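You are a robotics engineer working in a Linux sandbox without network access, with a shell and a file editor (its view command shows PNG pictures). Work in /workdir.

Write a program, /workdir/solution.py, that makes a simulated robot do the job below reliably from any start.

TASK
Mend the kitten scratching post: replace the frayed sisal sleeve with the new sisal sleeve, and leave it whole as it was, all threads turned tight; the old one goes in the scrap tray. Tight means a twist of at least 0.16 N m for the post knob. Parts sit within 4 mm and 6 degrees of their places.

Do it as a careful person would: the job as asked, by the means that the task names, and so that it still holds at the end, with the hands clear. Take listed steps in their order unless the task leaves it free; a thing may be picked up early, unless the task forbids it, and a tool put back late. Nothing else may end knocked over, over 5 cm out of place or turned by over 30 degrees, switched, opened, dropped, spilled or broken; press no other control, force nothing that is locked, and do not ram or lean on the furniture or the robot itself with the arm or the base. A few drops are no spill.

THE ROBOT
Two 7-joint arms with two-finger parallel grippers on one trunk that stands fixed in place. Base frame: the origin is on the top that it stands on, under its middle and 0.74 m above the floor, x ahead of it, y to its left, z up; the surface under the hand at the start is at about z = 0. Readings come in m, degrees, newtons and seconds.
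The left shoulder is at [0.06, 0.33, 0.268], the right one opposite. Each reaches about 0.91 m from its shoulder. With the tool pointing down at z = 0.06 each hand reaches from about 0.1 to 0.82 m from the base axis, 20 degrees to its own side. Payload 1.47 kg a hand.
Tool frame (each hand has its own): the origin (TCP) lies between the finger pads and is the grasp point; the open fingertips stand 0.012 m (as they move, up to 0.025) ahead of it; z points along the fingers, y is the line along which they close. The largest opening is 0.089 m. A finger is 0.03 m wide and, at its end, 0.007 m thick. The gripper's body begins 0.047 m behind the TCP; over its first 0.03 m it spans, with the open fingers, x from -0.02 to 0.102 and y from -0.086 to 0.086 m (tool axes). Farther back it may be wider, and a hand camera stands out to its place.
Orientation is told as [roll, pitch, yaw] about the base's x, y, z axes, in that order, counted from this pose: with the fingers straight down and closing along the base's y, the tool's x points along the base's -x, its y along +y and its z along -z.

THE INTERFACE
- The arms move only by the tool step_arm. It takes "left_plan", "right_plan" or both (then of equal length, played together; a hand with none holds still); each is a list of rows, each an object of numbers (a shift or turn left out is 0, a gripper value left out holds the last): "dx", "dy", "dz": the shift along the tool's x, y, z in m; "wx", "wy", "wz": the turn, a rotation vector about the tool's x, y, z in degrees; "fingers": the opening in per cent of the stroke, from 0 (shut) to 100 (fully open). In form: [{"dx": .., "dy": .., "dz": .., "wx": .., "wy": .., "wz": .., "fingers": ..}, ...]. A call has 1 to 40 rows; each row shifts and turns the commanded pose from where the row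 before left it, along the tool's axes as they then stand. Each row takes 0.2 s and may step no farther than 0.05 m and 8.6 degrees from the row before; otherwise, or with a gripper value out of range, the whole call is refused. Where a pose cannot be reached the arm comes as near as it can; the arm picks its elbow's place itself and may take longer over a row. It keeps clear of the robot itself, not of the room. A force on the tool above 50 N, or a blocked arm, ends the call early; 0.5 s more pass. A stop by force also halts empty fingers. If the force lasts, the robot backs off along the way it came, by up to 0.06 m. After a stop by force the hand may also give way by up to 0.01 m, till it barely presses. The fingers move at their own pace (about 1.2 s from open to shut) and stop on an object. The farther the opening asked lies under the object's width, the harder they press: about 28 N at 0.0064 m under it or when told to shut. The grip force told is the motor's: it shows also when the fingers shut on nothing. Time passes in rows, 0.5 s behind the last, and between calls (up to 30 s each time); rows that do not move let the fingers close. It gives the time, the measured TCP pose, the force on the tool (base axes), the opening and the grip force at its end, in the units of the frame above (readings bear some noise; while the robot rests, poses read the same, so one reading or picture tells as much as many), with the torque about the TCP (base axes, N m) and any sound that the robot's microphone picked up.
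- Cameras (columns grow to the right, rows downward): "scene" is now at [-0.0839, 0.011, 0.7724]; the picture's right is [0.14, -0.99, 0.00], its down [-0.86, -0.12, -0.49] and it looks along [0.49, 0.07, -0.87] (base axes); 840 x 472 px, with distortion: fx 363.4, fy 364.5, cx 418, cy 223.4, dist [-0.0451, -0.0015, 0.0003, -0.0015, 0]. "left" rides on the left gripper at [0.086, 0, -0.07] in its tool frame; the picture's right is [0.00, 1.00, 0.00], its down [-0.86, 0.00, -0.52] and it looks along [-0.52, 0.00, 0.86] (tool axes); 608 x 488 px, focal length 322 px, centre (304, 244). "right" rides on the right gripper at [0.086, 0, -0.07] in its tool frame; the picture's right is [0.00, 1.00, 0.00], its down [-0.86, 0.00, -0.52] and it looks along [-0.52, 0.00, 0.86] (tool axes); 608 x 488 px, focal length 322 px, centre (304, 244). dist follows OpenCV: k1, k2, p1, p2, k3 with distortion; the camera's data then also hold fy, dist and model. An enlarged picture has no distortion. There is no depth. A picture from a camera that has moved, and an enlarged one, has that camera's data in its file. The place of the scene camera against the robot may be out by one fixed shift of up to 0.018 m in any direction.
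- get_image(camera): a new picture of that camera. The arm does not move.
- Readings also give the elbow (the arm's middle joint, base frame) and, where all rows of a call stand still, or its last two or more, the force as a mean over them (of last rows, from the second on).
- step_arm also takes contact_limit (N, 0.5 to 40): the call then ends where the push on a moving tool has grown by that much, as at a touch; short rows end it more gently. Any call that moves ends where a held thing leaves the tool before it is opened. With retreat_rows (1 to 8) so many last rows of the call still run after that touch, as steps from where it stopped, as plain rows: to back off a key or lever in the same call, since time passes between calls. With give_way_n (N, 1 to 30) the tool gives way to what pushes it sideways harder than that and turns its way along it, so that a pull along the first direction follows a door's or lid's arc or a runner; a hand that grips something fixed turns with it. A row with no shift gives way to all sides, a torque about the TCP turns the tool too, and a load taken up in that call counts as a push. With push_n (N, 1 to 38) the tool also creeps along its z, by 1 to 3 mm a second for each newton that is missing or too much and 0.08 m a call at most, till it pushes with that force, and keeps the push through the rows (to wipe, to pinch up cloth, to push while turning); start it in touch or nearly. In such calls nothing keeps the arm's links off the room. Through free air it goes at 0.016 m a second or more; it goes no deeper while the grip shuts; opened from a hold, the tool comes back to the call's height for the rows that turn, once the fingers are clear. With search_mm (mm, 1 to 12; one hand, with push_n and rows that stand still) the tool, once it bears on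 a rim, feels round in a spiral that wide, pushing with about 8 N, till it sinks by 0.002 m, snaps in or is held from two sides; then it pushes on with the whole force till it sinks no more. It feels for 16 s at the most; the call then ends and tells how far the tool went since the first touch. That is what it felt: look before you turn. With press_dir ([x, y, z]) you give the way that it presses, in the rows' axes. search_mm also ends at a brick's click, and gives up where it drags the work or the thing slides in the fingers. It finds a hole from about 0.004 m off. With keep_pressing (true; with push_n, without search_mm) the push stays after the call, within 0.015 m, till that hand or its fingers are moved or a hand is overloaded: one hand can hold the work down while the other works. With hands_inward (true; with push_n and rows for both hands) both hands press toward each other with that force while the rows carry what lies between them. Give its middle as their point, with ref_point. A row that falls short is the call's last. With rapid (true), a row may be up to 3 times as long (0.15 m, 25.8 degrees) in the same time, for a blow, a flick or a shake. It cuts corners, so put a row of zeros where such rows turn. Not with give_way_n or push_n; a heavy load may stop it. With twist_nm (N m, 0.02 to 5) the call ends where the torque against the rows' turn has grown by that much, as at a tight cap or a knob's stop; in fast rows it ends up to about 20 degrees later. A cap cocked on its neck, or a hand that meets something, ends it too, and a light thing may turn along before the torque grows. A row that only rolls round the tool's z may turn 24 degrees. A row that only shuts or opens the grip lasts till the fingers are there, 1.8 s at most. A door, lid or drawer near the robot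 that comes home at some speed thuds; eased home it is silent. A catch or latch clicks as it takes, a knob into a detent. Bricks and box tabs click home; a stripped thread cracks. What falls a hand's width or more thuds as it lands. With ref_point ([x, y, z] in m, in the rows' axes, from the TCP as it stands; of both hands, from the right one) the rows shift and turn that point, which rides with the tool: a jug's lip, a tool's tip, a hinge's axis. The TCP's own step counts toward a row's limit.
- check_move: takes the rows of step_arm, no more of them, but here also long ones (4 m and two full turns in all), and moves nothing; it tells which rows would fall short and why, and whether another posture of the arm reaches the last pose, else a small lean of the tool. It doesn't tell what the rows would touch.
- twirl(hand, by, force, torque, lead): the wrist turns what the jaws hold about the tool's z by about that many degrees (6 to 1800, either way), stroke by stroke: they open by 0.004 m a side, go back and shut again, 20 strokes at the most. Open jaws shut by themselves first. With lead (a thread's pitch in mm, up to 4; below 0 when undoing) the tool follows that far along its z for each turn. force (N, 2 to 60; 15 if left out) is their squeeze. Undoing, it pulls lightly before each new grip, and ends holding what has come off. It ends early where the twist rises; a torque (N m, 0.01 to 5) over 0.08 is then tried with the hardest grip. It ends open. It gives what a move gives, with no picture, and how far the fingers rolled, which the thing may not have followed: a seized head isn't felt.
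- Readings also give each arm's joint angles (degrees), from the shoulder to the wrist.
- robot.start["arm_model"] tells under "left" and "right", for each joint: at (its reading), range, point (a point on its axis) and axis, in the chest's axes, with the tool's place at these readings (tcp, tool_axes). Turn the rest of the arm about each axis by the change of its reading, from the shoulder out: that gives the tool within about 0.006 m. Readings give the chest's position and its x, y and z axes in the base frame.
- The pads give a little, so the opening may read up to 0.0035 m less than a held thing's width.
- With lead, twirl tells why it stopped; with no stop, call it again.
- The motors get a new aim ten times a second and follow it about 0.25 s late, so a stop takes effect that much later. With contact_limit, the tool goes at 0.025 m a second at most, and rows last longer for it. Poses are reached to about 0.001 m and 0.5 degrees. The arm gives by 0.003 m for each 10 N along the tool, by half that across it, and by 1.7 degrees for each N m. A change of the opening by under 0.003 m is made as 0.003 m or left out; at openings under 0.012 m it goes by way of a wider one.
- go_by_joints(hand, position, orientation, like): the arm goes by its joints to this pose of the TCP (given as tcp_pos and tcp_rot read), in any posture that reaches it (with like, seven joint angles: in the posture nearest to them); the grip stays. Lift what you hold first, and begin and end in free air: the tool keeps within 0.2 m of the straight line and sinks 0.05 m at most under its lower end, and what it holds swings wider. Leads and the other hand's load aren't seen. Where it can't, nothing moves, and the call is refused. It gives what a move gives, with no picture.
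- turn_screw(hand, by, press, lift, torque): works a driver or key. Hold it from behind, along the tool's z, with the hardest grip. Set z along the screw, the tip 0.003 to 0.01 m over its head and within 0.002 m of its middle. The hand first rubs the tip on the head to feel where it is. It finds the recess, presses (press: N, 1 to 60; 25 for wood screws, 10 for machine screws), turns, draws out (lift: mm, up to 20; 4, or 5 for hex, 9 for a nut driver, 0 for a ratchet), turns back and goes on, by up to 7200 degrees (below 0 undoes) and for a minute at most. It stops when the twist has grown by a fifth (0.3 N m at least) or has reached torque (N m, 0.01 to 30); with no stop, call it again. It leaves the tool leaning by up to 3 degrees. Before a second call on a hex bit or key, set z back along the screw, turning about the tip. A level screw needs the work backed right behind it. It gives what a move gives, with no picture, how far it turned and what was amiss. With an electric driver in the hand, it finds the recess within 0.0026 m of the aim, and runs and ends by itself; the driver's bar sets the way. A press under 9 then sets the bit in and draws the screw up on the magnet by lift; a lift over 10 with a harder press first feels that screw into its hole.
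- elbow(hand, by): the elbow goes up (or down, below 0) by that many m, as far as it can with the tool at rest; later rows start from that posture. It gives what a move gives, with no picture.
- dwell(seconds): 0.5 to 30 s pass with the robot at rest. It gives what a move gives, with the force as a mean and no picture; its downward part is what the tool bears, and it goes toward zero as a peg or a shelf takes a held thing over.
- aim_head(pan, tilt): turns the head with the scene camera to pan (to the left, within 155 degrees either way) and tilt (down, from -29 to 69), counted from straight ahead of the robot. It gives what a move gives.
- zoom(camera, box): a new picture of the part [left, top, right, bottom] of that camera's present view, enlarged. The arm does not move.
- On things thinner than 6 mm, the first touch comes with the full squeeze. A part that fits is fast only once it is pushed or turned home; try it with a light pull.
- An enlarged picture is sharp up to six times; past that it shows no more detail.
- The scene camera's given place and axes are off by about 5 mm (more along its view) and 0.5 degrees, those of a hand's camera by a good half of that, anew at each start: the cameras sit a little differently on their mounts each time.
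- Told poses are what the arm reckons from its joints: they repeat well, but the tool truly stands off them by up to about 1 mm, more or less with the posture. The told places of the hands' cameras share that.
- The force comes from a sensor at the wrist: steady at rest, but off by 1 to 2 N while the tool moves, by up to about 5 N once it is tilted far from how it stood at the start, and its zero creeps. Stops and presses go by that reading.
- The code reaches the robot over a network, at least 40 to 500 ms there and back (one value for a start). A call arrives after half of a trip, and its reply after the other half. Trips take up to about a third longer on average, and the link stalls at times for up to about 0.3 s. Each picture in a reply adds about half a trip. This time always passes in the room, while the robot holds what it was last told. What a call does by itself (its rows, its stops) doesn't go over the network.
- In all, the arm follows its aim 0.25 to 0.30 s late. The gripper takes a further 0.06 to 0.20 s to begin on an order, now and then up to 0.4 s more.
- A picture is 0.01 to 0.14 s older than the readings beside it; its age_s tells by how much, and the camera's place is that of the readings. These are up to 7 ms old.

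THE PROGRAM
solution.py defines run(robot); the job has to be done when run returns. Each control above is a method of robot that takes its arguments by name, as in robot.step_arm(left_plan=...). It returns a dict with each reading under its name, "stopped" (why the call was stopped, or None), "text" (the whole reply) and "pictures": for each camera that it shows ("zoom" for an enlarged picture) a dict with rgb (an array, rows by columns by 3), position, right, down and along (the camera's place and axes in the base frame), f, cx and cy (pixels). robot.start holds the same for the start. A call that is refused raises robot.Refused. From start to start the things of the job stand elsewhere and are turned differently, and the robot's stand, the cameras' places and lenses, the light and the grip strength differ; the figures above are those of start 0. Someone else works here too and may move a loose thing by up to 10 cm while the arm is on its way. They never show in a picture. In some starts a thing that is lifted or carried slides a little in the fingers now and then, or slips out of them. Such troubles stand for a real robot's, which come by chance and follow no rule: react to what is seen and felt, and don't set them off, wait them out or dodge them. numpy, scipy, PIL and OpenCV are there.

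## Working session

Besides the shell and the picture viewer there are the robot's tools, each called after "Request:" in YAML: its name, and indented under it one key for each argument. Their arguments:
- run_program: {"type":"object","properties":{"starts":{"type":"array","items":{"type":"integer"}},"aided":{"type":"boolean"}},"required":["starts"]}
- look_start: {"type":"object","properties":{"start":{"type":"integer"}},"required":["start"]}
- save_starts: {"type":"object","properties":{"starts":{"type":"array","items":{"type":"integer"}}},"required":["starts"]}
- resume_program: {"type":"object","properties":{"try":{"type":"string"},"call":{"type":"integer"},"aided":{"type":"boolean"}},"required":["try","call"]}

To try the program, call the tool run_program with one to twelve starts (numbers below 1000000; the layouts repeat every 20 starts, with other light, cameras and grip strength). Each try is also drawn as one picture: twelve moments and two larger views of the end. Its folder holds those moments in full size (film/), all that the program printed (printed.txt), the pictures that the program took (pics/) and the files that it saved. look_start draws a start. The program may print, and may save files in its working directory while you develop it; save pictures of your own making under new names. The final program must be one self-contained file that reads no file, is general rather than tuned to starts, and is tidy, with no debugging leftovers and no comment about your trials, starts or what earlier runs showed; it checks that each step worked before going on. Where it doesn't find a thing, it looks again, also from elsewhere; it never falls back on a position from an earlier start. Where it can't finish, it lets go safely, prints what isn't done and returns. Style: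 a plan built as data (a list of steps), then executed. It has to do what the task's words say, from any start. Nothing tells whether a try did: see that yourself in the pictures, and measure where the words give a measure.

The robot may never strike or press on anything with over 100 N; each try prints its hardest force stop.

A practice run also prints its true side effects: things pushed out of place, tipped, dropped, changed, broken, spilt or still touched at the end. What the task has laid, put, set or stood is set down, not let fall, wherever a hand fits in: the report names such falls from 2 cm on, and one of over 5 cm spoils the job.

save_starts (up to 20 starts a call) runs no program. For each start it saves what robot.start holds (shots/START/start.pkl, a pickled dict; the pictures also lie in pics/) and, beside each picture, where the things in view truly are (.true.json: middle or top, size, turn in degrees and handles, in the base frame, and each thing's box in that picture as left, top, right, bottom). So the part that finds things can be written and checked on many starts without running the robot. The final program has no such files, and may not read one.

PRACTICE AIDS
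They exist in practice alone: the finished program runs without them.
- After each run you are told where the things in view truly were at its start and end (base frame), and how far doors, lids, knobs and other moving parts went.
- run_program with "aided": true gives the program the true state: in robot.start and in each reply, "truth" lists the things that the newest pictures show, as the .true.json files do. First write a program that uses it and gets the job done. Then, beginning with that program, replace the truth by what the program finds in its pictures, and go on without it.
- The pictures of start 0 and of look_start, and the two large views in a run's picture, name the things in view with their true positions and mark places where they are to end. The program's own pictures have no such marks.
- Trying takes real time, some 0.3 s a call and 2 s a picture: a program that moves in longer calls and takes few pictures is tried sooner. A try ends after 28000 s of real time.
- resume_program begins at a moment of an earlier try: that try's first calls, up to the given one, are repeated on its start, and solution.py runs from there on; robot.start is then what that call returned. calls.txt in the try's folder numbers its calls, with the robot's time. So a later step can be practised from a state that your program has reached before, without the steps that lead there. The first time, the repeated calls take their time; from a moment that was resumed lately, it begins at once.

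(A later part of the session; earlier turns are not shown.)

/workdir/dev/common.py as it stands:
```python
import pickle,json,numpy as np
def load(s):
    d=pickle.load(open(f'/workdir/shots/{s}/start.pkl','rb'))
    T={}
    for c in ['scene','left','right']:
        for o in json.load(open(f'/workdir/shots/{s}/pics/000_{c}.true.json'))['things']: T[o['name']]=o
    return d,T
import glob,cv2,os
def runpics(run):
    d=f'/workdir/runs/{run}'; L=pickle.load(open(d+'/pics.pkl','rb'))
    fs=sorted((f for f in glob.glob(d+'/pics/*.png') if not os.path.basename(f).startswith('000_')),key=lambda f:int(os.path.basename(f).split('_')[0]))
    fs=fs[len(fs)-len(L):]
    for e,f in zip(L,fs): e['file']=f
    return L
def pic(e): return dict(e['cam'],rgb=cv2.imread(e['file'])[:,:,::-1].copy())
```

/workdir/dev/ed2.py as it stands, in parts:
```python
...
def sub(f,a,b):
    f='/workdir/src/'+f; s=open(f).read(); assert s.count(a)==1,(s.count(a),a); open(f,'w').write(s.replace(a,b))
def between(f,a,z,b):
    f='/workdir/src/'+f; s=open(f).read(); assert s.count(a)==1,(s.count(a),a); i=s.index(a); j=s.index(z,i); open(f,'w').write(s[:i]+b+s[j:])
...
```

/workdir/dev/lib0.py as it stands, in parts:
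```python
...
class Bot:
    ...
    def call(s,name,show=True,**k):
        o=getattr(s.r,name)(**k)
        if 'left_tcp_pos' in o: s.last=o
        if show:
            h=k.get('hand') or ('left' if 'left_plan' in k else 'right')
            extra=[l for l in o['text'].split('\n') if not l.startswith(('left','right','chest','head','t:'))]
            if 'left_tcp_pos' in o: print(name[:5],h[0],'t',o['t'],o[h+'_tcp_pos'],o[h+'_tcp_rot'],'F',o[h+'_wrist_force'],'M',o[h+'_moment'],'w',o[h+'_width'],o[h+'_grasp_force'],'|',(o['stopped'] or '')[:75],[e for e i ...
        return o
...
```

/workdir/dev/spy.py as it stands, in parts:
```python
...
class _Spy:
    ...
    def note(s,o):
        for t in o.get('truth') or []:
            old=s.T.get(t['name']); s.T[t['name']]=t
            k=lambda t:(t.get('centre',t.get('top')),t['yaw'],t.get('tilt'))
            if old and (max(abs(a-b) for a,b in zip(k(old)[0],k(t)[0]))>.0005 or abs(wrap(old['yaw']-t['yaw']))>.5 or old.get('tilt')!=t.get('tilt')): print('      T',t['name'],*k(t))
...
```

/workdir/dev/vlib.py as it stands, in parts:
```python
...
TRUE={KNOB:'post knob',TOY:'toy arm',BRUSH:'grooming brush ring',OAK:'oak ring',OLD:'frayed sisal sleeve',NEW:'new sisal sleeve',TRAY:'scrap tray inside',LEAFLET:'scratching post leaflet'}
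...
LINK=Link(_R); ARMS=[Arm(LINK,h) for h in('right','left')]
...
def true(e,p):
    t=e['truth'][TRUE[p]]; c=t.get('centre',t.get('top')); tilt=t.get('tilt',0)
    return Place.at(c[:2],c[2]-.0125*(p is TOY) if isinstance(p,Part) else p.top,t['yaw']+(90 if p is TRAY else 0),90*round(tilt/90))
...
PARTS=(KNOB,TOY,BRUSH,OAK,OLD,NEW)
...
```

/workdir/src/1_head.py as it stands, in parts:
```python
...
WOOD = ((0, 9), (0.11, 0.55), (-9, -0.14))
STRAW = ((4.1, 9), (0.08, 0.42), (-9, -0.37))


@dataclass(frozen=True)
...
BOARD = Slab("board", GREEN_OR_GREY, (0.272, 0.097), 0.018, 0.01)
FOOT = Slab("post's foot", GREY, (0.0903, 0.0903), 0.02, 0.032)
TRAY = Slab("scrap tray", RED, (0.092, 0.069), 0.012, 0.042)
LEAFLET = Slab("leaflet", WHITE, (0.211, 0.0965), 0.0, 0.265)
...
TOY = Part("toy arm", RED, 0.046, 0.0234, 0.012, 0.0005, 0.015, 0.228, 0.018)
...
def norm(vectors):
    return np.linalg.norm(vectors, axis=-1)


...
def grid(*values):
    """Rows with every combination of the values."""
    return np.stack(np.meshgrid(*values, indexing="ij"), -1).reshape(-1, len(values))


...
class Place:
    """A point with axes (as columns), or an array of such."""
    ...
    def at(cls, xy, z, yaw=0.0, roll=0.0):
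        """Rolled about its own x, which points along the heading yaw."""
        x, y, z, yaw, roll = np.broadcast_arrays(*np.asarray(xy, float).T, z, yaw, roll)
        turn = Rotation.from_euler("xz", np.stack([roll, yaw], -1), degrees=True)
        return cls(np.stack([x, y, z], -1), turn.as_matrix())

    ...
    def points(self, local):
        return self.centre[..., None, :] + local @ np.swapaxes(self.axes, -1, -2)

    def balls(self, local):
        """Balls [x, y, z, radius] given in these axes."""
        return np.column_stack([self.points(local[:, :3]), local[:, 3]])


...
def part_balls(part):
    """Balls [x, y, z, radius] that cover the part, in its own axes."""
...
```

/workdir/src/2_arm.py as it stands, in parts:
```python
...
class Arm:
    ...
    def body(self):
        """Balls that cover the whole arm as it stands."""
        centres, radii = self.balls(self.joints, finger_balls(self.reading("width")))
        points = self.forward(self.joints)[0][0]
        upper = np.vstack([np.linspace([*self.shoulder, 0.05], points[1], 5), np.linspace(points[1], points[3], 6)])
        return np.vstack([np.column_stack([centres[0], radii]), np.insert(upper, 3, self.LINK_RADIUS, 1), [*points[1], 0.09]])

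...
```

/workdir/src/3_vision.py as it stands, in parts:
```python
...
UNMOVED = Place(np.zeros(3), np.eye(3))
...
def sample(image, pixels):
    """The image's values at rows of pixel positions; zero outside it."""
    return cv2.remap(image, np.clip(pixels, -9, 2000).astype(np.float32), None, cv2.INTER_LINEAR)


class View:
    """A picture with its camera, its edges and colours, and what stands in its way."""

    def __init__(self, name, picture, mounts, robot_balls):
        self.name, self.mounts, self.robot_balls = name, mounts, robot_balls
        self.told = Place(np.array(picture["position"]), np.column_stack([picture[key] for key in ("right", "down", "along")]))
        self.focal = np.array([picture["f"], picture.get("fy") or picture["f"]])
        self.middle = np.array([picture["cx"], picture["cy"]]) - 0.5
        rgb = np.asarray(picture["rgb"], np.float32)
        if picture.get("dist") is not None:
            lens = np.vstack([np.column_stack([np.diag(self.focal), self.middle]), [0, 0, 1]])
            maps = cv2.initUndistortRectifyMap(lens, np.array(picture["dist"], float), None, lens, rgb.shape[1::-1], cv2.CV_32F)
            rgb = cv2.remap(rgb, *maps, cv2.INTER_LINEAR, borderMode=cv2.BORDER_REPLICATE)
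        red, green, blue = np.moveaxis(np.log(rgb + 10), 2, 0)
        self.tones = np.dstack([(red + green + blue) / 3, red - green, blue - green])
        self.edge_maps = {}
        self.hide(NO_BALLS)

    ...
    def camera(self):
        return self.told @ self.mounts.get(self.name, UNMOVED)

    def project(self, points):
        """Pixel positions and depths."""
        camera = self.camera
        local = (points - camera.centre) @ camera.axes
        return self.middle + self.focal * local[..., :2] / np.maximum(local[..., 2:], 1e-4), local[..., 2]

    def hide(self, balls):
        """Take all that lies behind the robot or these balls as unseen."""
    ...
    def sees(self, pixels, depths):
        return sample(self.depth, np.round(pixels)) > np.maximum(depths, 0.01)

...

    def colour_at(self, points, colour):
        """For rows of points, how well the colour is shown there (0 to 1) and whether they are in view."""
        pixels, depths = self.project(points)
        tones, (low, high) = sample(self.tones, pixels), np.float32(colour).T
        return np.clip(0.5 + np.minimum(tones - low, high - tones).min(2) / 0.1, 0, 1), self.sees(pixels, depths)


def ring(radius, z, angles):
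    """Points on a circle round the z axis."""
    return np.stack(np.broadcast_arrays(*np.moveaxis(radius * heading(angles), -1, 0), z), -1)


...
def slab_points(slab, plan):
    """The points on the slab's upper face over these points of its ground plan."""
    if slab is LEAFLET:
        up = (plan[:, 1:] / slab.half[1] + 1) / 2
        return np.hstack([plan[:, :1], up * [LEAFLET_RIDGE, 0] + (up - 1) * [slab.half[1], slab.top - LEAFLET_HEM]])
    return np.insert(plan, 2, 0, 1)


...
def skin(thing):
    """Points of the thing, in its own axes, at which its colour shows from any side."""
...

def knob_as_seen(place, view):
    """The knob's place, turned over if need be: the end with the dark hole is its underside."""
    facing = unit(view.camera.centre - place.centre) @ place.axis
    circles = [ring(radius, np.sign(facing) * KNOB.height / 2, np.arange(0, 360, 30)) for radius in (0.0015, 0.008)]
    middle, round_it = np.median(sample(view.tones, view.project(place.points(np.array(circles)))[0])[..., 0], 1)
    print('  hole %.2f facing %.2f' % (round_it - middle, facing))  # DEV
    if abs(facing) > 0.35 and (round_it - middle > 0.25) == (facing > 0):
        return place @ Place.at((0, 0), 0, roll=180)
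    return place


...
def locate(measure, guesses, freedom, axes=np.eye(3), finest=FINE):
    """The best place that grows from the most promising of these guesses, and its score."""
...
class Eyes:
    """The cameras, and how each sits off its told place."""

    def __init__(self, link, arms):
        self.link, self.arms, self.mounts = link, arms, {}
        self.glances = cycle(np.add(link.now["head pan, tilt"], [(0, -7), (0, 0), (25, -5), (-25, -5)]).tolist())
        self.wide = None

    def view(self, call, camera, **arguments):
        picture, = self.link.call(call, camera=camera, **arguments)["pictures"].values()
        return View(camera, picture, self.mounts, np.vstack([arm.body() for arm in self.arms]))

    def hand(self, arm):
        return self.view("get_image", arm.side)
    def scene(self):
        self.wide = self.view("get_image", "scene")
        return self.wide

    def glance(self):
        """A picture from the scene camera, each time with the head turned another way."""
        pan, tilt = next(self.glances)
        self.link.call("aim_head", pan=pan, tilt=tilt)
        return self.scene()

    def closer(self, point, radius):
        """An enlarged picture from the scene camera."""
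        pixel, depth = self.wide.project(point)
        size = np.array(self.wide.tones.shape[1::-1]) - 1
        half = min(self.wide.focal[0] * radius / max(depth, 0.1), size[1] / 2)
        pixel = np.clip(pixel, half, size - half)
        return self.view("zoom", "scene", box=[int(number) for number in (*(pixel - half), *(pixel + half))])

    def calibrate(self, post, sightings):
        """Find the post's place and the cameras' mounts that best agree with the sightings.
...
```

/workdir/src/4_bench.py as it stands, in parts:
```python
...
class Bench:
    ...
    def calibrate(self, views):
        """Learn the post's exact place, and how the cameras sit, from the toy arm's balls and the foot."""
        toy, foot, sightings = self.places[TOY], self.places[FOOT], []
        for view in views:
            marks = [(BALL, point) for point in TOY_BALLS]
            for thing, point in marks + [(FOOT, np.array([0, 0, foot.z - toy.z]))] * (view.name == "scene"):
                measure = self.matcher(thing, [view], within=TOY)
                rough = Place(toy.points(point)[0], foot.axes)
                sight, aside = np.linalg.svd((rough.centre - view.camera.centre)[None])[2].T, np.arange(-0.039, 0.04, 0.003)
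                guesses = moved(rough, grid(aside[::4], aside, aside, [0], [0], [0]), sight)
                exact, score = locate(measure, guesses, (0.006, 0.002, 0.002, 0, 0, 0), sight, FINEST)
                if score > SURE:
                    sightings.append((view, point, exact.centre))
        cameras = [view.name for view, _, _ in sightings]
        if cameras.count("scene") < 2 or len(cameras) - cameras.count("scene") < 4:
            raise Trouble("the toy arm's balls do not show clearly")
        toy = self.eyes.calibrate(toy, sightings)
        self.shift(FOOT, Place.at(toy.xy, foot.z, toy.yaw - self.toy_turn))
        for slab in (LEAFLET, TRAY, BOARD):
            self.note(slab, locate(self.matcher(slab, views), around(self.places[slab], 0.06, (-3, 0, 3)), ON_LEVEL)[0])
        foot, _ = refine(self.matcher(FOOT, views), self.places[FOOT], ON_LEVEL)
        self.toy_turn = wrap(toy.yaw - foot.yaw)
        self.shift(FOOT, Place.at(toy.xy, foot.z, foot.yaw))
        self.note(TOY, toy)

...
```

```bash
cd /workdir && cat > dev/v_cast.py <<'E'
exec(open('/workdir/dev/vlib.py').read())
rows={}
for s in sorted(int(x) for x in os.listdir('shots') if x.isdigit()):
    d,T=load(s); LINK.now=d; e=dict(truth=T); body=np.vstack([a.body() for a in ARMS]); r={}
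    toy=true(e,TOY); foot=Place.at(toy.xy,FOOT.top,toy.yaw)
    for c in ('scene','left','right'):
        v=View(c,d['pictures'][c],{},body)
        v.hide(np.vstack([true(e,p).balls(part_balls(p)+[0,0,0,.005]) for p in PARTS if TRUE[p] in T]))
        def get(points,all=False,top=False):
            px,dd=v.project(points[None]); ok=(v.sees(px,dd)[0] if not all else sample(v.depth,px)[0]>0)
            t=sample(v.tones,px)[0][ok]
            if len(t)<15: return np.full(3,np.nan)
            if top: t=t[t[:,0]>=np.percentile(t[:,0],60)]
            return np.median(t,0)
        g=grid(np.linspace(-.8,.8,15),np.linspace(-.8,.8,15))
        r[c,'foot']=get(foot.points(slab_points(FOOT,g*FOOT.half)))
        if TRUE[LEAFLET] in T: r[c,'leaf']=get(true(e,LEAFLET).points(slab_points(LEAFLET,g*LEAFLET.half)),top=True)
        else: r[c,'leaf']=np.full(3,np.nan)
        r[c,'tray']=get(true(e,TRAY).points(slab_points(TRAY,g*TRAY.half))) if TRUE[TRAY] in T else np.full(3,np.nan)
        r[c,'all']=np.median(v.tones.reshape(-1,3),0)
        if c=='scene':
            r[c,'arm']=get(np.vstack([np.linspace([*a.shoulder,.05],[*a.shoulder,.3],30) for a in ARMS]),all=True)
            r[c,'table']=get(grid(np.linspace(.02,.12,10),np.r_[np.linspace(-.22,-.1,8),np.linspace(.1,.22,8)],[0]))
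    rows[s]=r
pickle.dump(rows,open('/tmp/cast.pkl','wb'))
K=list(rows[0]); 
def st(name,a):
    a=a[~np.isnan(a[:,0])]
    if len(a): print('%-26s %3d'%(name,len(a)),*[np.round(np.percentile(a[:,j],[0,10,50,90,100]),2) for j in range(3)])
A={k:np.array([r[k] for r in rows.values()]) for k in K}
for k in K: st(' '.join(k),A[k])
print()
for k in K:
    if k[1] not in('arm','all'): st(' '.join(k)+' - arm',A[k]-A['scene','arm'])
for c in('left','right'):
    for t in('foot','leaf','tray'): st(f'{c}-scene {t}',A[c,t]-A['scene',t])
print(104,{k:v.round(2).tolist() for k,v in rows[104].items()})
E
OMP_NUM_THREADS=1 python3 dev/v_cast.py
```

```text
scene foot                 100 [4.38 4.69 4.84 4.98 5.15] [-0.04  0.    0.04  0.06  0.25] [-0.2  -0.1  -0.07 -0.04  0.02]
scene leaf                  57 [5.1  5.2  5.31 5.4  5.48] [-0.    0.03  0.06  0.08  0.28] [-0.26 -0.15 -0.12 -0.08 -0.04]
scene tray                 100 [3.78 4.05 4.18 4.3  4.46] [0.9  1.04 1.09 1.12 1.29] [-0.34 -0.25 -0.21 -0.16 -0.12]
scene all                  100 [4.52 4.69 4.81 4.96 5.05] [0.15 0.19 0.22 0.26 0.46] [-0.56 -0.46 -0.41 -0.36 -0.3 ]
scene arm                  100 [4.89 5.09 5.19 5.31 5.42] [-0.01  0.02  0.06  0.08  0.27] [-0.23 -0.16 -0.11 -0.08 -0.03]
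scene table                100 [4.21 4.33 4.47 4.63 5.01] [0.19 0.26 0.3  0.33 0.51] [-0.65 -0.59 -0.54 -0.5  -0.44]
left foot                  100 [4.44 4.75 4.89 5.06 5.16] [-0.05 -0.    0.04  0.07  0.22] [-0.12 -0.1  -0.07 -0.03  0.  ]
left leaf                   57 [5.08 5.21 5.33 5.42 5.53] [-0.02  0.02  0.06  0.1   0.13] [-0.16 -0.15 -0.12 -0.08 -0.06]
left tray                   96 [4.01 4.29 4.52 4.69 4.96] [0.52 0.67 0.78 0.91 1.1 ] [-0.21 -0.19 -0.15 -0.12 -0.08]
left all                   100 [4.48 4.59 4.74 4.88 5.02] [0.09 0.15 0.19 0.24 0.38] [-0.46 -0.37 -0.32 -0.26 -0.22]
right foot                 100 [4.46 4.77 4.92 5.1  5.23] [-0.05  0.    0.03  0.06  0.12] [-0.12 -0.09 -0.06 -0.03  0.03]
right leaf                  57 [5.01 5.18 5.33 5.47 5.57] [0.   0.01 0.05 0.08 0.11] [-0.16 -0.14 -0.11 -0.09 -0.02]
right tray                 100 [3.76 4.11 4.27 4.41 4.58] [0.91 0.97 1.01 1.04 1.12] [-0.27 -0.22 -0.18 -0.16 -0.1 ]
right all                  100 [4.3  4.52 4.71 4.86 5.06] [0.11 0.17 0.21 0.24 0.3 ] [-0.46 -0.43 -0.38 -0.3  -0.22]

scene foot - arm           100 [-0.81 -0.47 -0.34 -0.26 -0.2 ] [-0.05 -0.03 -0.02 -0.01  0.01] [-0.02  0.03  0.05  0.07  0.1 ]
scene leaf - arm            57 [-0.01  0.04  0.09  0.18  0.2 ] [-0.03 -0.01  0.    0.01  0.02] [-0.04 -0.03 -0.01  0.02  0.04]
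scene tray - arm           100 [-1.25 -1.11 -1.02 -0.93 -0.83] [0.87 1.01 1.03 1.05 1.07] [-0.13 -0.12 -0.09 -0.07 -0.02]
scene table - arm          100 [-0.89 -0.81 -0.74 -0.64 -0.19] [0.17 0.23 0.24 0.26 0.27] [-0.48 -0.45 -0.43 -0.4  -0.37]
left foot - arm            100 [-0.75 -0.47 -0.29 -0.14 -0.05] [-0.2  -0.06 -0.02  0.03  0.19] [-0.06  0.01  0.05  0.1   0.14]
left leaf - arm             57 [-0.08 -0.    0.11  0.25  0.33] [-0.17 -0.06 -0.    0.05  0.08] [-0.06 -0.04 -0.01  0.05  0.07]
left tray - arm             96 [-1.31 -0.89 -0.71 -0.5  -0.22] [0.46 0.61 0.71 0.86 1.05] [-0.16 -0.08 -0.03  0.01  0.07]
right foot - arm           100 [-0.66 -0.44 -0.27 -0.12  0.11] [-0.26 -0.06 -0.02  0.01  0.07] [-0.02  0.02  0.06  0.09  0.18]
right leaf - arm            57 [-0.13 -0.02  0.11  0.29  0.42] [-0.23 -0.05 -0.    0.03  0.07] [-0.04 -0.03 -0.    0.05  0.11]
right tray - arm           100 [-1.17 -1.07 -0.93 -0.76 -0.61] [0.72 0.91 0.95 0.99 1.06] [-0.14 -0.1  -0.07 -0.03  0.05]
left-scene foot            100 [-0.22 -0.08  0.06  0.17  0.25] [-0.18 -0.04  0.    0.05  0.22] [-0.12 -0.03 -0.    0.04  0.11]
left-scene leaf             57 [-0.26 -0.07  0.02  0.13  0.18] [-0.18 -0.05  0.    0.05  0.07] [-0.05 -0.03 -0.    0.03  0.1 ]
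left-scene tray             96 [-0.13  0.16  0.35  0.5   0.64] [-0.55 -0.42 -0.33 -0.18  0.16] [-0.08  0.01  0.06  0.1   0.18]
right-scene foot           100 [-0.22 -0.08  0.1   0.22  0.35] [-0.24 -0.04 -0.    0.03  0.09] [-0.05 -0.02  0.01  0.04  0.15]
right-scene leaf            57 [-0.21 -0.15  0.03  0.17  0.27] [-0.24 -0.04 -0.    0.03  0.06] [-0.04 -0.02  0.    0.03  0.14]
right-scene tray           100 [-0.21 -0.08  0.1   0.23  0.41] [-0.3  -0.13 -0.08 -0.04  0.09] [-0.04 -0.02  0.02  0.06  0.16]
104 {('scene', 'foot'): [4.78000020980835, 0.25, -0.20000000298023224], ('scene', 'leaf'): [5.210000038146973, 0.2800000011920929, -0.25999999046325684], ('scene', 'tray'): [4.03000020980835, 1.2899999618530273, -0.3400000035762787], ('scene', 'all'): [4.739999771118164, 0.46000000834465027, -0.5600000023841858], ('scene', 'arm'): [5.170000076293945, 0.27000001072883606, -0.23000000417232513], ('scene', 'table'): [4.409999847412109, 0.5099999904632568, -0.6499999761581421], ('left', 'foot'): [4.75, 0.07000000029802322, -0.09000000357627869], ('left', 'leaf'): [5.170000076293945, 0.10000000149011612, -0.1599999964237213], ('left', 'tray'): [4.28000020980835, 0.8299999833106995, -0.1599999964237213], ('left', 'all'): [4.590000152587891, 0.23999999463558197, -0.3700000047683716], ('right', 'foot'): [4.840000152587891, 0.009999999776482582, -0.05999999865889549], ('right', 'leaf'): [5.239999771118164, 0.03999999910593033, -0.11999999731779099], ('right', 'tray'): [4.059999942779541, 0.9900000095367432, -0.18000000715255737], ('right', 'all'): [4.570000171661377, 0.20000000298023224, -0.3499999940395355]}
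```

```bash
cd /workdir && for r in runs/022_start102 runs/022_start105 runs/022_start106 runs/024_start105; do echo $r $(ls $r/pics 2>/dev/null | wc -l); done; ls /tmp/*.pkl dev/*.pkl | head -30; cat dev/droploop.py dev/spy.py dev/marks.py dev/build.sh dev/replay.py dev/c.sh dev/ln.sh; python3 dev/ev2.py $(cd runs; ls -d 021*) | cut -c1-170 | tail -70
```

```text
runs/022_start102 0
runs/022_start105 0
runs/022_start106 0
runs/024_start105 8
/tmp/cast.pkl
/tmp/setup_018_start11.pkl
/tmp/setup_018_start19.pkl
/tmp/setup_018_start4.pkl
/tmp/setup_018_start7.pkl
/tmp/setup_019_start21.pkl
/tmp/setup_019_start23.pkl
/tmp/setup_019_start25.pkl
/tmp/setup_019_start27.pkl
/tmp/setup_019_start28.pkl
/tmp/setup_019_start30.pkl
/tmp/setup_019_start32.pkl
/tmp/setup_019_start33.pkl
/tmp/setup_019_start34.pkl
/tmp/setup_019_start36.pkl
/tmp/setup_019_start37.pkl
/tmp/setup_019_start38.pkl
/tmp/setup_020_start0.pkl
/tmp/setup_020_start12.pkl
/tmp/setup_020_start14.pkl
/tmp/setup_020_start19.pkl
/tmp/setup_020_start3.pkl
/tmp/setup_020_start4.pkl
/tmp/setup_020_start7.pkl
/tmp/setup_020_start9.pkl
/tmp/setup_021_start0.pkl
/tmp/setup_021_start12.pkl
/tmp/setup_021_start14.pkl
/tmp/setup_021_start19.pkl
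/tmp/setup_021_start3.pkl

# drop loop (dev): carry each part to over the post, drop it on the way, recover it
_mv=Arm.move; _arm=[None]
def _move(s,*route,**k):
    j,_arm[0]=_arm[0],None
    if j:
        P=s.path(route,.03,8.,True); P=P[:1+int(min(_RNG.uniform(.1,1.15),1)*len(P))]
        for i in range(0,len(P),40): s.act('step_arm',**{s.side+'_plan':s.rows(P[i:i+40])})
        s.fingers(j.held.width+.008); s.fingers(j.held.width-.009); print('  DROP',j.held.name,np.round(s.aim.centre,3)); raise Slipped('dropped on purpose')
    return _mv(s,*route,**k)
Arm.move=_move
_TN={KNOB:'post knob',TOY:'toy arm',BRUSH:'grooming brush ring',OAK:'oak ring',OLD:'frayed sisal sleeve',NEW:'new sisal sleeve'}
def _tru(p): t=SPY.T[_TN[p]]; return t['centre'],t['yaw'],t.get('tilt')
def _drop(job,part):
    job.take(part,None); xy=job.bench.places[FOOT].xy+_RNG.normal(0,.004,2); _arm[0]=job
    try: job.travel([job.carrying(xy,part.seat,y,job.upright_lean()) for y in range(0,360,30)],rod_rise(part))
    except Slipped: job.make_safe()
    finally: _arm[0]=None
def _recover(job,part):
    job.find(part); print('  LAY',part.name,*_tru(part)); job.take(part,None); print('  GOT',part.name,*_tru(part)); job.park()
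def _do(job,*step,n=3):
    for _ in range(n):
        if attempt(job,*step): return True
        attempt(job,'let go safely',Job.make_safe)
def run(robot):
    global _RNG
    _RNG=np.random.default_rng(int(np.asarray(robot.start['pictures']['scene']['rgb'],int).sum())+_SEED)
    job=Job(robot); lost=[]
    for step in PLAN[:7]:
        if not _do(job,*step): return
    for parts,after in _ROUNDS:
        for part in parts:
            if part in lost: continue
            if not(_do(job,'drop '+part.name,_drop,part) and _do(job,'recover '+part.name,_recover,part,n=3)): lost.append(part); print('LOST',part.name,*_tru(part))
            if part in lost:
                c,y,t=_tru(part); job.tried.clear(); job.bench.doubts.clear()
                if c[2]>.1: return
                if c[2]>0: job.bench.note(part,Place.at(c[:2],c[2]-.012*(part is TOY),y,t))
        for i in after:
            if PLAN[i][2] not in lost: _do(job,*PLAN[i])
_SEED=1
_ROUNDS=[((KNOB,TOY,BRUSH,OAK,OLD),[7]),((NEW,),[8]),((KNOB,TOY,BRUSH,OAK),[])]

# ---- dev wrapper
import pickle as _pk, io as _io, contextlib as _cl, traceback as _tb, time as _tm
class _Spy:
    def __init__(s,r):
        s.r=r; s.Refused=r.Refused; s.start=r.start; s.T={}; s.tag=''; s.n=0; s.log=[]; s.now=r.start; s.note(r.start)
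        if 'arm_model' not in s.start: s.start=dict(s.start,arm_model=_ARM_MODEL)
    def note(s,o):
        for t in o.get('truth') or []:
            old=s.T.get(t['name']); s.T[t['name']]=t
            k=lambda t:(t.get('centre',t.get('top')),t['yaw'],t.get('tilt'))
            if old and (max(abs(a-b) for a,b in zip(k(old)[0],k(t)[0]))>.0005 or abs(wrap(old['yaw']-t['yaw']))>.5 or old.get('tilt')!=t.get('tilt')): print('      T',t['name'],*k(t))
    def __getattr__(s,name):
        def f(**k):
            o=getattr(s.r,name)(**k); s.n+=1
            if 'left_tcp_pos' in o:
                s.now=o; h=k.get('hand') or ('left' if 'left_plan' in k else 'right')
                ex=[l for l in o['text'].split('\n') if not l.startswith(('left','right','chest','head','t:','stopped'))]
                print(f"   #{s.n} {name[:5]} {h[0]} t{o['t']}",o[h+'_tcp_pos'],o[h+'_tcp_rot'],'F',o[h+'_wrist_force'],'w',o[h+'_width'],o[h+'_grasp_force'],'q',[round(x) for x in o[h+'_joint angles']],(o['stopped'] or '').replace('the force on the tool changed by as much as was asked','TOUCH').split(';')[0],*ex)
            elif name=='check_move': print(f'   #{s.n} check',o['text'][:150])
            else:
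                print(f'   #{s.n} pic{len(s.log)}',k,s.tag)
            s.note(o)
            for p in (o.get('pictures') or {}).values():
                s.log.append(dict(tag=s.tag,n=s.n,args=k,cam={a:b for a,b in p.items() if a!='rgb'},truth=dict(s.T),seen=[t['name'] for t in o.get('truth') or []],now={a:b for a,b in s.now.items() if a not in('pictures','text','truth')}))
            if _STRIP: o={a:b for a,b in o.items() if a!='truth'}
            return o
        return f
_run=run
def run(robot):
    global SPY
    SPY=spy=_Spy(robot); buf=_io.StringIO(); t0=_tm.time()
    try:
        with _cl.redirect_stdout(buf):
            try: _run(spy)
            except Exception: print('CRASH',_tb.format_exc())
    finally:
        open('log.txt','w').write(buf.getvalue()); _pk.dump(spy.log,open('pics.pkl','wb'))
        print('\n'.join(l[:200] for l in buf.getvalue().split('\n') if l and not l.startswith(('  ','==')))[-260:], 'real %d s'%(_tm.time()-t0))

_att=attempt
def attempt(job,title,*a): print('==',title,job.arm.link.now['t']); SPY.tag=title; return _att(job,title,*a)
def _tagged(cls,name):
    f=getattr(cls,name)
    def g(s,*a,**k):
        old=SPY.tag; SPY.tag=name+(' '+a[0].name if a and hasattr(a[0],'name') else '')
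        try: return f(s,*a,**k)
        finally: SPY.tag=old
    setattr(cls,name,g)
for _n in ('confirm','in_hand','search','look_over'): _tagged(Bench,_n)
for _n in ('find','lift','calibrate','survey'): _tagged(Job,_n)
#!/bin/bash
# build.sh final | dev [extra files] | raw files...
cd /workdir
m=$1; shift
if [ $m = final ]; then cat src/*.py | grep -v "# DEV$" > solution.py; exit; fi
if [ $m = dev ]; then cat src/*.py "$@" > solution.py; else cat "$@" > solution.py; fi
python3 -c "
import pickle; print('\n_STRIP=True\n_ARM_MODEL=',pickle.load(open('shots/0/start.pkl','rb'))['arm_model'])" >> solution.py
cat dev/spy.py >> solution.py; python3 -m py_compile solution.py
# replay.py run logline part : why no way?
exec(open('/workdir/dev/vlib.py').read())
import re,collections
src=open('/workdir/src/2_arm.py').read(); import textwrap
s=textwrap.dedent(src[src.index('    def rehearse'):src.index('    def routes')]).replace('    return np.where(possible','    self.why=(gap,margin,gaps[0],margins[0],len(front))\n    return np.where(possible'); exec(s); Arm.rehearse=rehearse
def state(run,line):
    L,b=setup3(run); lines=open(f'/workdir/runs/{run}/log.txt').read().split('\n')[:line]
    i=int([m for l in lines for m in re.findall(r' pic(\d+) ',l)][-1]); e=L[i]; sync(b,e); LINK.now=e['now']
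    for a in ARMS: a.aim=a.tool
    return L,b,i
def why(a,goals,rise,front,b):
    R=a.routes(goals,rise); c=a.rehearse(R,front,b.blocks()); gap,mar,g0,m0,n=a.why; out=[]
    for k,g in enumerate(goals):
        sl=slice(k*6,k*6+6)
        if np.isfinite(c[sl]).any(): out.append('%d/%d:%.0f'%(wrap(g[3]),g[4],c[sl].min())); continue
        bad=(gap[sl]<=np.minimum(.002,g0[sl]-.002)); bm=mar[sl]<=np.minimum(4,m0[sl]-1); j=np.argmin(bad.sum(1)+bm.sum(1))
        out.append('%d/%d:'%(wrap(g[3]),g[4])+','.join([('f%d'%q if q<n else 'h%d'%(q-n))+'=%d'%(1000*gap[sl][j,q]) for q in np.nonzero(bad[j])[0]][:3]+['J%d'%(q+1) for q in np.nonzero(bm[j])[0]]))
    print(' ',a.side[0],*out)
if __name__=='__main__':
  for spec in sys.argv[1:]:
    run,line,p=spec.split(','); p=eval(p); L,b,i=state(run,int(line)); pl=b.places[p]; print(spec,pl.centre,round(pl.tilt),'leaflet',b.places[LEAFLET].xy,round(b.places[LEAFLET].yaw))
    for a in ARMS: why(a,grasps(p,pl,OTHER_LEANS*('ALL' in os.environ))[:,:5],viewing_rise(p),finger_balls(p.width+NARROW),b)
#!/bin/bash
# c.sh run from to : one-line story (s search, C confirm, T touch)
sed -n "$2,$3p" /workdir/runs/$1/log.txt | grep -v " pic[0-9]" | grep "search\|confirm\|PINCH\|RAKE\|NOWAY\|TOUCH\|^[a-z]\|LAY\|GOT\|LOST" | sed 's/^ *//; s/toy arm //; s/new sleeve //; s/post knob //; s/oak ring //; s/brush ring //; s/frayed sleeve //; s/the //g; s/\b0\././g; s/  */ /g; s/#[0-9]* step_ \(.\) t[0-9.]* \(\[[^]]*\]\).*TOUCH.*/T\2/; s/search/s/; s/confirm/C/; s/\([0-9][0-9][0-9]\)[0-9]/\1/g; s/\[ /[/; s/ \]/]/; s/, / /g; s/\([0-9]\)\.[0-9]$/\1/' | paste -s -d'|'
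#!/bin/bash
# ln.sh run from to [q]: compact log lines (q keeps joints)
sed -n "$2,$3p" /workdir/runs/$1/log.txt | grep -v "check every\|^  recheck\|^  over [lps].*[0-9] $" | { [ -n "$4" ] && cat || sed 's/ q \[[^]]*\]//'; } | sed "s/^ *//; s/step_ //; s/ t[0-9.]* / /; s/, /,/g; s/\b0\././g; s/stopped in row [0-9]* ([a-z]* hand): //; s/{'camera': '\(.\)[a-z]*'}/\1/; s/ stops so far.*N//; s/the //g; s/  */ /g" | cut -c1-170
## 021_start0
pos@205 [.354,.276,.024] 8 0  ok; toy@275 [.403,-.268,.02] 157 0  ok; bru@374 [.429,.076,.015] 48 180  ok; oak@440 [.258,-.15,.022] 167 180  ok; fra@507 [.289,.069,.107] 
## 021_start12
pos@204 [.476,-.083,.017] 135 29  ok; toy@323 [.334,-.023,.033] -175 89  LOST; bru@794 [.351,.108,.047] 133 180  ok; oak@935 [.438,.075,.008] 6 0  ok; fra@994 [.29,.07,.1
## 021_start14
pos@209 [.408,.068,.018] -9 90 4n LOST; toy@1261 [.52,-.246,.02] -150 0  ok; bru@1327 [.289,-.179,.029] -88 0  ok; oak@1392 [.37,.239,.018] -145 0  ok; fra@1460 [.29,.02,
## 021_start19
pos@208 [.342,-.163,.028] 101 0  ok; toy@278 [.313,.025,.052] -153 0 5n LOST; bru@595 [.411,.112,.026] -70 90  ok; oak@723 [.361,.141,.04] -74 0  ok; fra@799 [.287,.071,.
## 021_start3
pos@203 [.258,.057,.028] -178 90 4n LOST; toy@1221 [.243,.118,.052] -175 0 5n LOST; bru@1641 [.401,.106,.024] 169 149  ok; oak@1748 [.4,.013,.008] 66 0  ok; fra@1900 undr
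## 021_start4
pos@204 [.353,.031,.046] 70 180  ok; toy@343 [.297,.077,.253] -1 27  ok; bru@438 [.288,.065,.247] -112 23  ok; oak@547 [.336,-.047,.038] 51 113 6n LOST; fra@1220 [.289,.0
## 021_start7
pos@214 [.41,.219,.018] 35 90  ok; toy@351 [.411,-.186,.02] -148 0  LOST; bru@555 [.273,.01,.038] 175 78 2n ok; oak@1509 [.433,.158,.008] -115 0  ok; fra@1568 [.29,.12,.1
## 021_start9
pos@206 [-.122,1.169,-.722] 172 90 8n LOST; toy@1396 [.583,.244,.02] -82 0  ok; bru@1463 [.132,-.173,.015] 170 180  ok; oak@1530 [.473,.009,.241] -161 26  ok; fra@1658 [.
```

```bash
cd /workdir && cp -r src dev/src_022 && cat > /tmp/e.py <<'E'
exec(open('dev/ed2.py').read())
V='3_vision.py'; H='1_head.py'
sub(H,'''STRAW = ((4.1, 9), (0.08, 0.42), (-9, -0.37))
''','''STRAW = ((4.1, 9), (0.08, 0.42), (-9, -0.37))
NEUTRAL = (0.05, -0.09)     # the last two of these for white and grey things
''')
sub(V,'''    def __init__(self, name, picture, mounts, robot_balls):
        self.name, self.mounts, self.robot_balls = name, mounts, robot_balls
''','''    def __init__(self, name, picture, eyes):
        self.name, self.eyes = name, eyes
        self.robot_balls = np.vstack([arm.body() for arm in eyes.arms])
''')
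sub(V,'self.told @ self.mounts.get(self.name, UNMOVED)','self.told @ self.eyes.mounts.get(self.name, UNMOVED)')
between(V,'    def colour_at(','\n\ndef ring','''    def tones_at(self, points):
        """For rows of points, the tones shown there and whether they are in view."""
        pixels, depths = self.project(points)
        return sample(self.tones, pixels), self.sees(pixels, depths)

    def colour_at(self, points, colour):
        """For rows of points, how well the colour is shown there (0 to 1) and whether they are in view."""
        (tones, shows), (low, high) = self.tones_at(points), np.float32(colour).T + self.eyes.casts.get(self.name, 0)
        return np.clip(0.5 + np.minimum(tones - low, high - tones).min(2) / 0.1, 0, 1), shows
''')
sub(V,'''    """The cameras, and how each sits off its told place."""

    def __init__(self, link, arms):
        self.link, self.arms, self.mounts = link, arms, {}
''','''    """The cameras, how each sits off its told place, and the cast of its colours."""

    def __init__(self, link, arms):
        self.link, self.arms, self.mounts, self.casts = link, arms, {}, {}
''')
sub(V,'View(camera, picture, self.mounts, np.vstack([arm.body() for arm in self.arms]))','View(camera, picture, self)')
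sub(V,'''        self.link.call("aim_head", pan=pan, tilt=tilt)
        return self.scene()
''','''        self.link.call("aim_head", pan=pan, tilt=tilt)
        white = np.array([[*arm.shoulder, z] for arm in self.arms for z in np.linspace(0.05, 0.3, 30)])
        tones, _ = self.scene().tones_at(white[None])
        self.balance("scene", tones[tones[..., 0] > 0])
        return self.wide

    def balance(self, camera, tones):
        """Learn a camera's colour cast from the tones that it shows of a white or grey thing."""
        if len(tones) > 10:
            self.casts[camera] = np.float32([0, *(np.median(tones[:, 1:], 0) - NEUTRAL)])
            print('  cast', camera, len(tones), self.casts[camera].round(2))  # DEV
''')
sub(B,'''        for slab in (LEAFLET, TRAY, BOARD):
            self.note(slab, locate(''','''        grey = self.places[FOOT][None].points(skin(FOOT))
        for arm in self.arms:
            shown = [view.tones_at(grey) for view in views if view.name == arm.side]
            self.eyes.balance(arm.side, np.array([tone for tones, shows in shown for tone in tones[shows]]))
        for slab in (LEAFLET, TRAY, BOARD):
            self.note(slab, locate(''')
# change cue
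sub(V,'''def knob_as_seen(''','''def vacancy(part, before, after):
    """A measure of how clearly two views from one place show that the part has not come to given places: 0 to 1."""
    difference = cv2.GaussianBlur(after.tones - before.tones, (0, 0), 1.0)
    sameness = np.clip(1.5 - norm(difference - np.median(difference, (0, 1))) / 0.07, 0, 1)
    marks = np.vstack([skin(part), part_balls(part)[:, :3]])

    def measure(places):
        pixels, depths = after.project(places.points(marks))
        return (sample(sameness, pixels) * after.sees(pixels, depths)).mean(1)

    return measure


def knob_as_seen(''')
E
python3 /tmp/e.py; grep -n "View(\|view(e" dev/*.py | grep -v "^dev/src" | cut -c1-90 | awk -F: '{print $1}' | sort | uniq -c; cat dev/fake.py | head -c 3500; cat dev/fakeall.sh
```

```text
      1 dev/v_bench.py
      1 dev/v_cast.py
      1 dev/v_colours.py
      2 dev/v_confirm.py
      1 dev/v_search2.py
      1 dev/v_survey.py
      4 dev/vlib.py
# crude kinematic stand-in for the robot, to shake out coding errors and route planning.  fake.py v|q starts...
exec(open('/workdir/dev/vlib.py').read()); exec(open('/workdir/dev/truth_bench.py').read())
class Fake:
    class Refused(Exception): pass
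    def __init__(s,st):
        s.start,s.T=load(st); s.now=dict(s.start); t=s.T['toy arm']; c=np.array(t['centre'][:2]); s.post=c
        s.T.setdefault('scrap tray inside',dict(centre=[*(c+.198*heading(t['yaw'])),.026],yaw=t['yaw']))
        s.T.setdefault('scratching post leaflet',dict(centre=[*(c+.27*heading(t['yaw']+90)),.026],yaw=t['yaw']))
        s.T.setdefault('new sisal sleeve',dict(centre=[*(c-.17*heading(t['yaw'])),.085],yaw=t['yaw'],tilt=0))
        for p in (KNOB,BRUSH,OAK,OLD): s.T.setdefault(TRUE[p],dict(centre=[*c,p.seat+p.height/2],yaw=t['yaw'],tilt=0))
        s.P={p:true(dict(truth=s.T),p) for p in TRUE}
        s.link=Link(s); s.link.now=s.now; s.A={h:Arm(s.link,h) for h in('left','right')}; s.held=None; s.hook=lambda:None
    def check_move(s,**k): return {'text':'ok'}
    def go_by_joints(s,hand,like,**k):
        a=s.A[hand]; q=np.radians(like)[None]; p=a.pose[None]
        for _ in range(5): q,_m=a.follow(q,p)
        s.now[hand+'_joint angles']=np.degrees(q[0]); print('  untwist'); return dict(s.now,stopped=None)
    def grab(s,h):
        a=s.A[h]; p=min((p for p in TRUE if isinstance(p,Part)),key=lambda p:abs(norm(s.P[p].centre-a.tool.centre)-p.grip))
        s.held=(p,a.tool.inverse()@s.P[p]); s.now[h+'_width']=p.width; s.now[h+'_grasp_force']=25
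    def twirl(s,hand,by,**k):
        if by<0: s.grab(hand)
        else: s.held=None; s.P[KNOB]=Place.at(s.post,.257); s.now[hand+'_tcp_pos']=np.r_[s.post,.272]
        return dict(s.now,stopped='come off, rose to the torque',**{'fingers rolled':2100})
    def step_arm(s,contact_limit=None,give_way_n=None,**k):
        (h,rows),=k.items(); h=h[:-5]; a=s.A[h]
        for r in rows:
            if 'fingers' in r:
                w=r['fingers']*.00089
                if len(r)==1 and w<s.now[h+'_width']-.001: s.grab(h)
                else:
                    if s.held and norm(s.P[s.held[0]].xy-s.post)>.01: p=s.held[0]; s.P[p]=levelled(p,s.P[p],.014*(norm(s.P[p].xy-s.P[TRAY].xy)<.05))
                    s.now[h+'_width']=w; s.held=None; s.now[h+'_grasp_force']=0
            g=lambda *n:np.array([r.get(x,0) for x in n],float)
            t=a.tool@Place(g('dx','dy','dz'),Rotation.from_rotvec(g('wx','wy','wz'),degrees=True).as_matrix())
            s.now[h+'_tcp_pos']=t.centre; s.now[h+'_tcp_rot']=Rotation.from_matrix(t.axes@np.diag([-1,1,-1])).as_euler('xyz',degrees=True)
            a.aim=t; q,m=a.follow(a.joints,a.pose[None]); s.now[h+'_joint angles']=np.degrees(q[0]); s.now['t']=round(s.now['t']+.2,1)
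            if s.held:
                p,gr=s.held; q=s.P[p]=t@gr
                if s.hook(): s.held=None; s.now[h+'_width']=.02; return dict(s.now,stopped='left the tool')
                fl=p.seat+(.007 if p is KNOB else 0) if norm(q.xy-s.post)<.01 else .014 if norm(q.xy-s.P[TRAY].xy)<.05 else 0
                d=fl-q.z+half_height(p,q.axis)
                if contact_limit and d>0:
                    s.now[h+'_tcp_pos']=t.centre+[0,0,d]; s.P[p]=a.tool@gr; return dict(s.now,stopped='as was asked')
        return dict(s.now,stopped=None)
_tr=Job.travel
def travel(s,*a,**k):
    g=_tr(s,*a,**k); print('  go',s.arm.side[0],np.round(g,2).tolist()); return g
Job.travel=travel
if sys.argv[0].endswith('fake.py'):
    for stexport OMP_NUM_THREADS=1; cd /workdir
(python3 dev/fakewhy.py 0 1 2 3 4 5 6 7 8 9 > /tmp/fa &  python3 dev/fakewhy.py 10 11 12 13 14 15 16 17 18 19 > /tmp/fb; wait); cat /tmp/fa /tmp/fb | sed 's/The scratching post is mended./ok/' | cut -c1-150 | paste -s -d'|'
```

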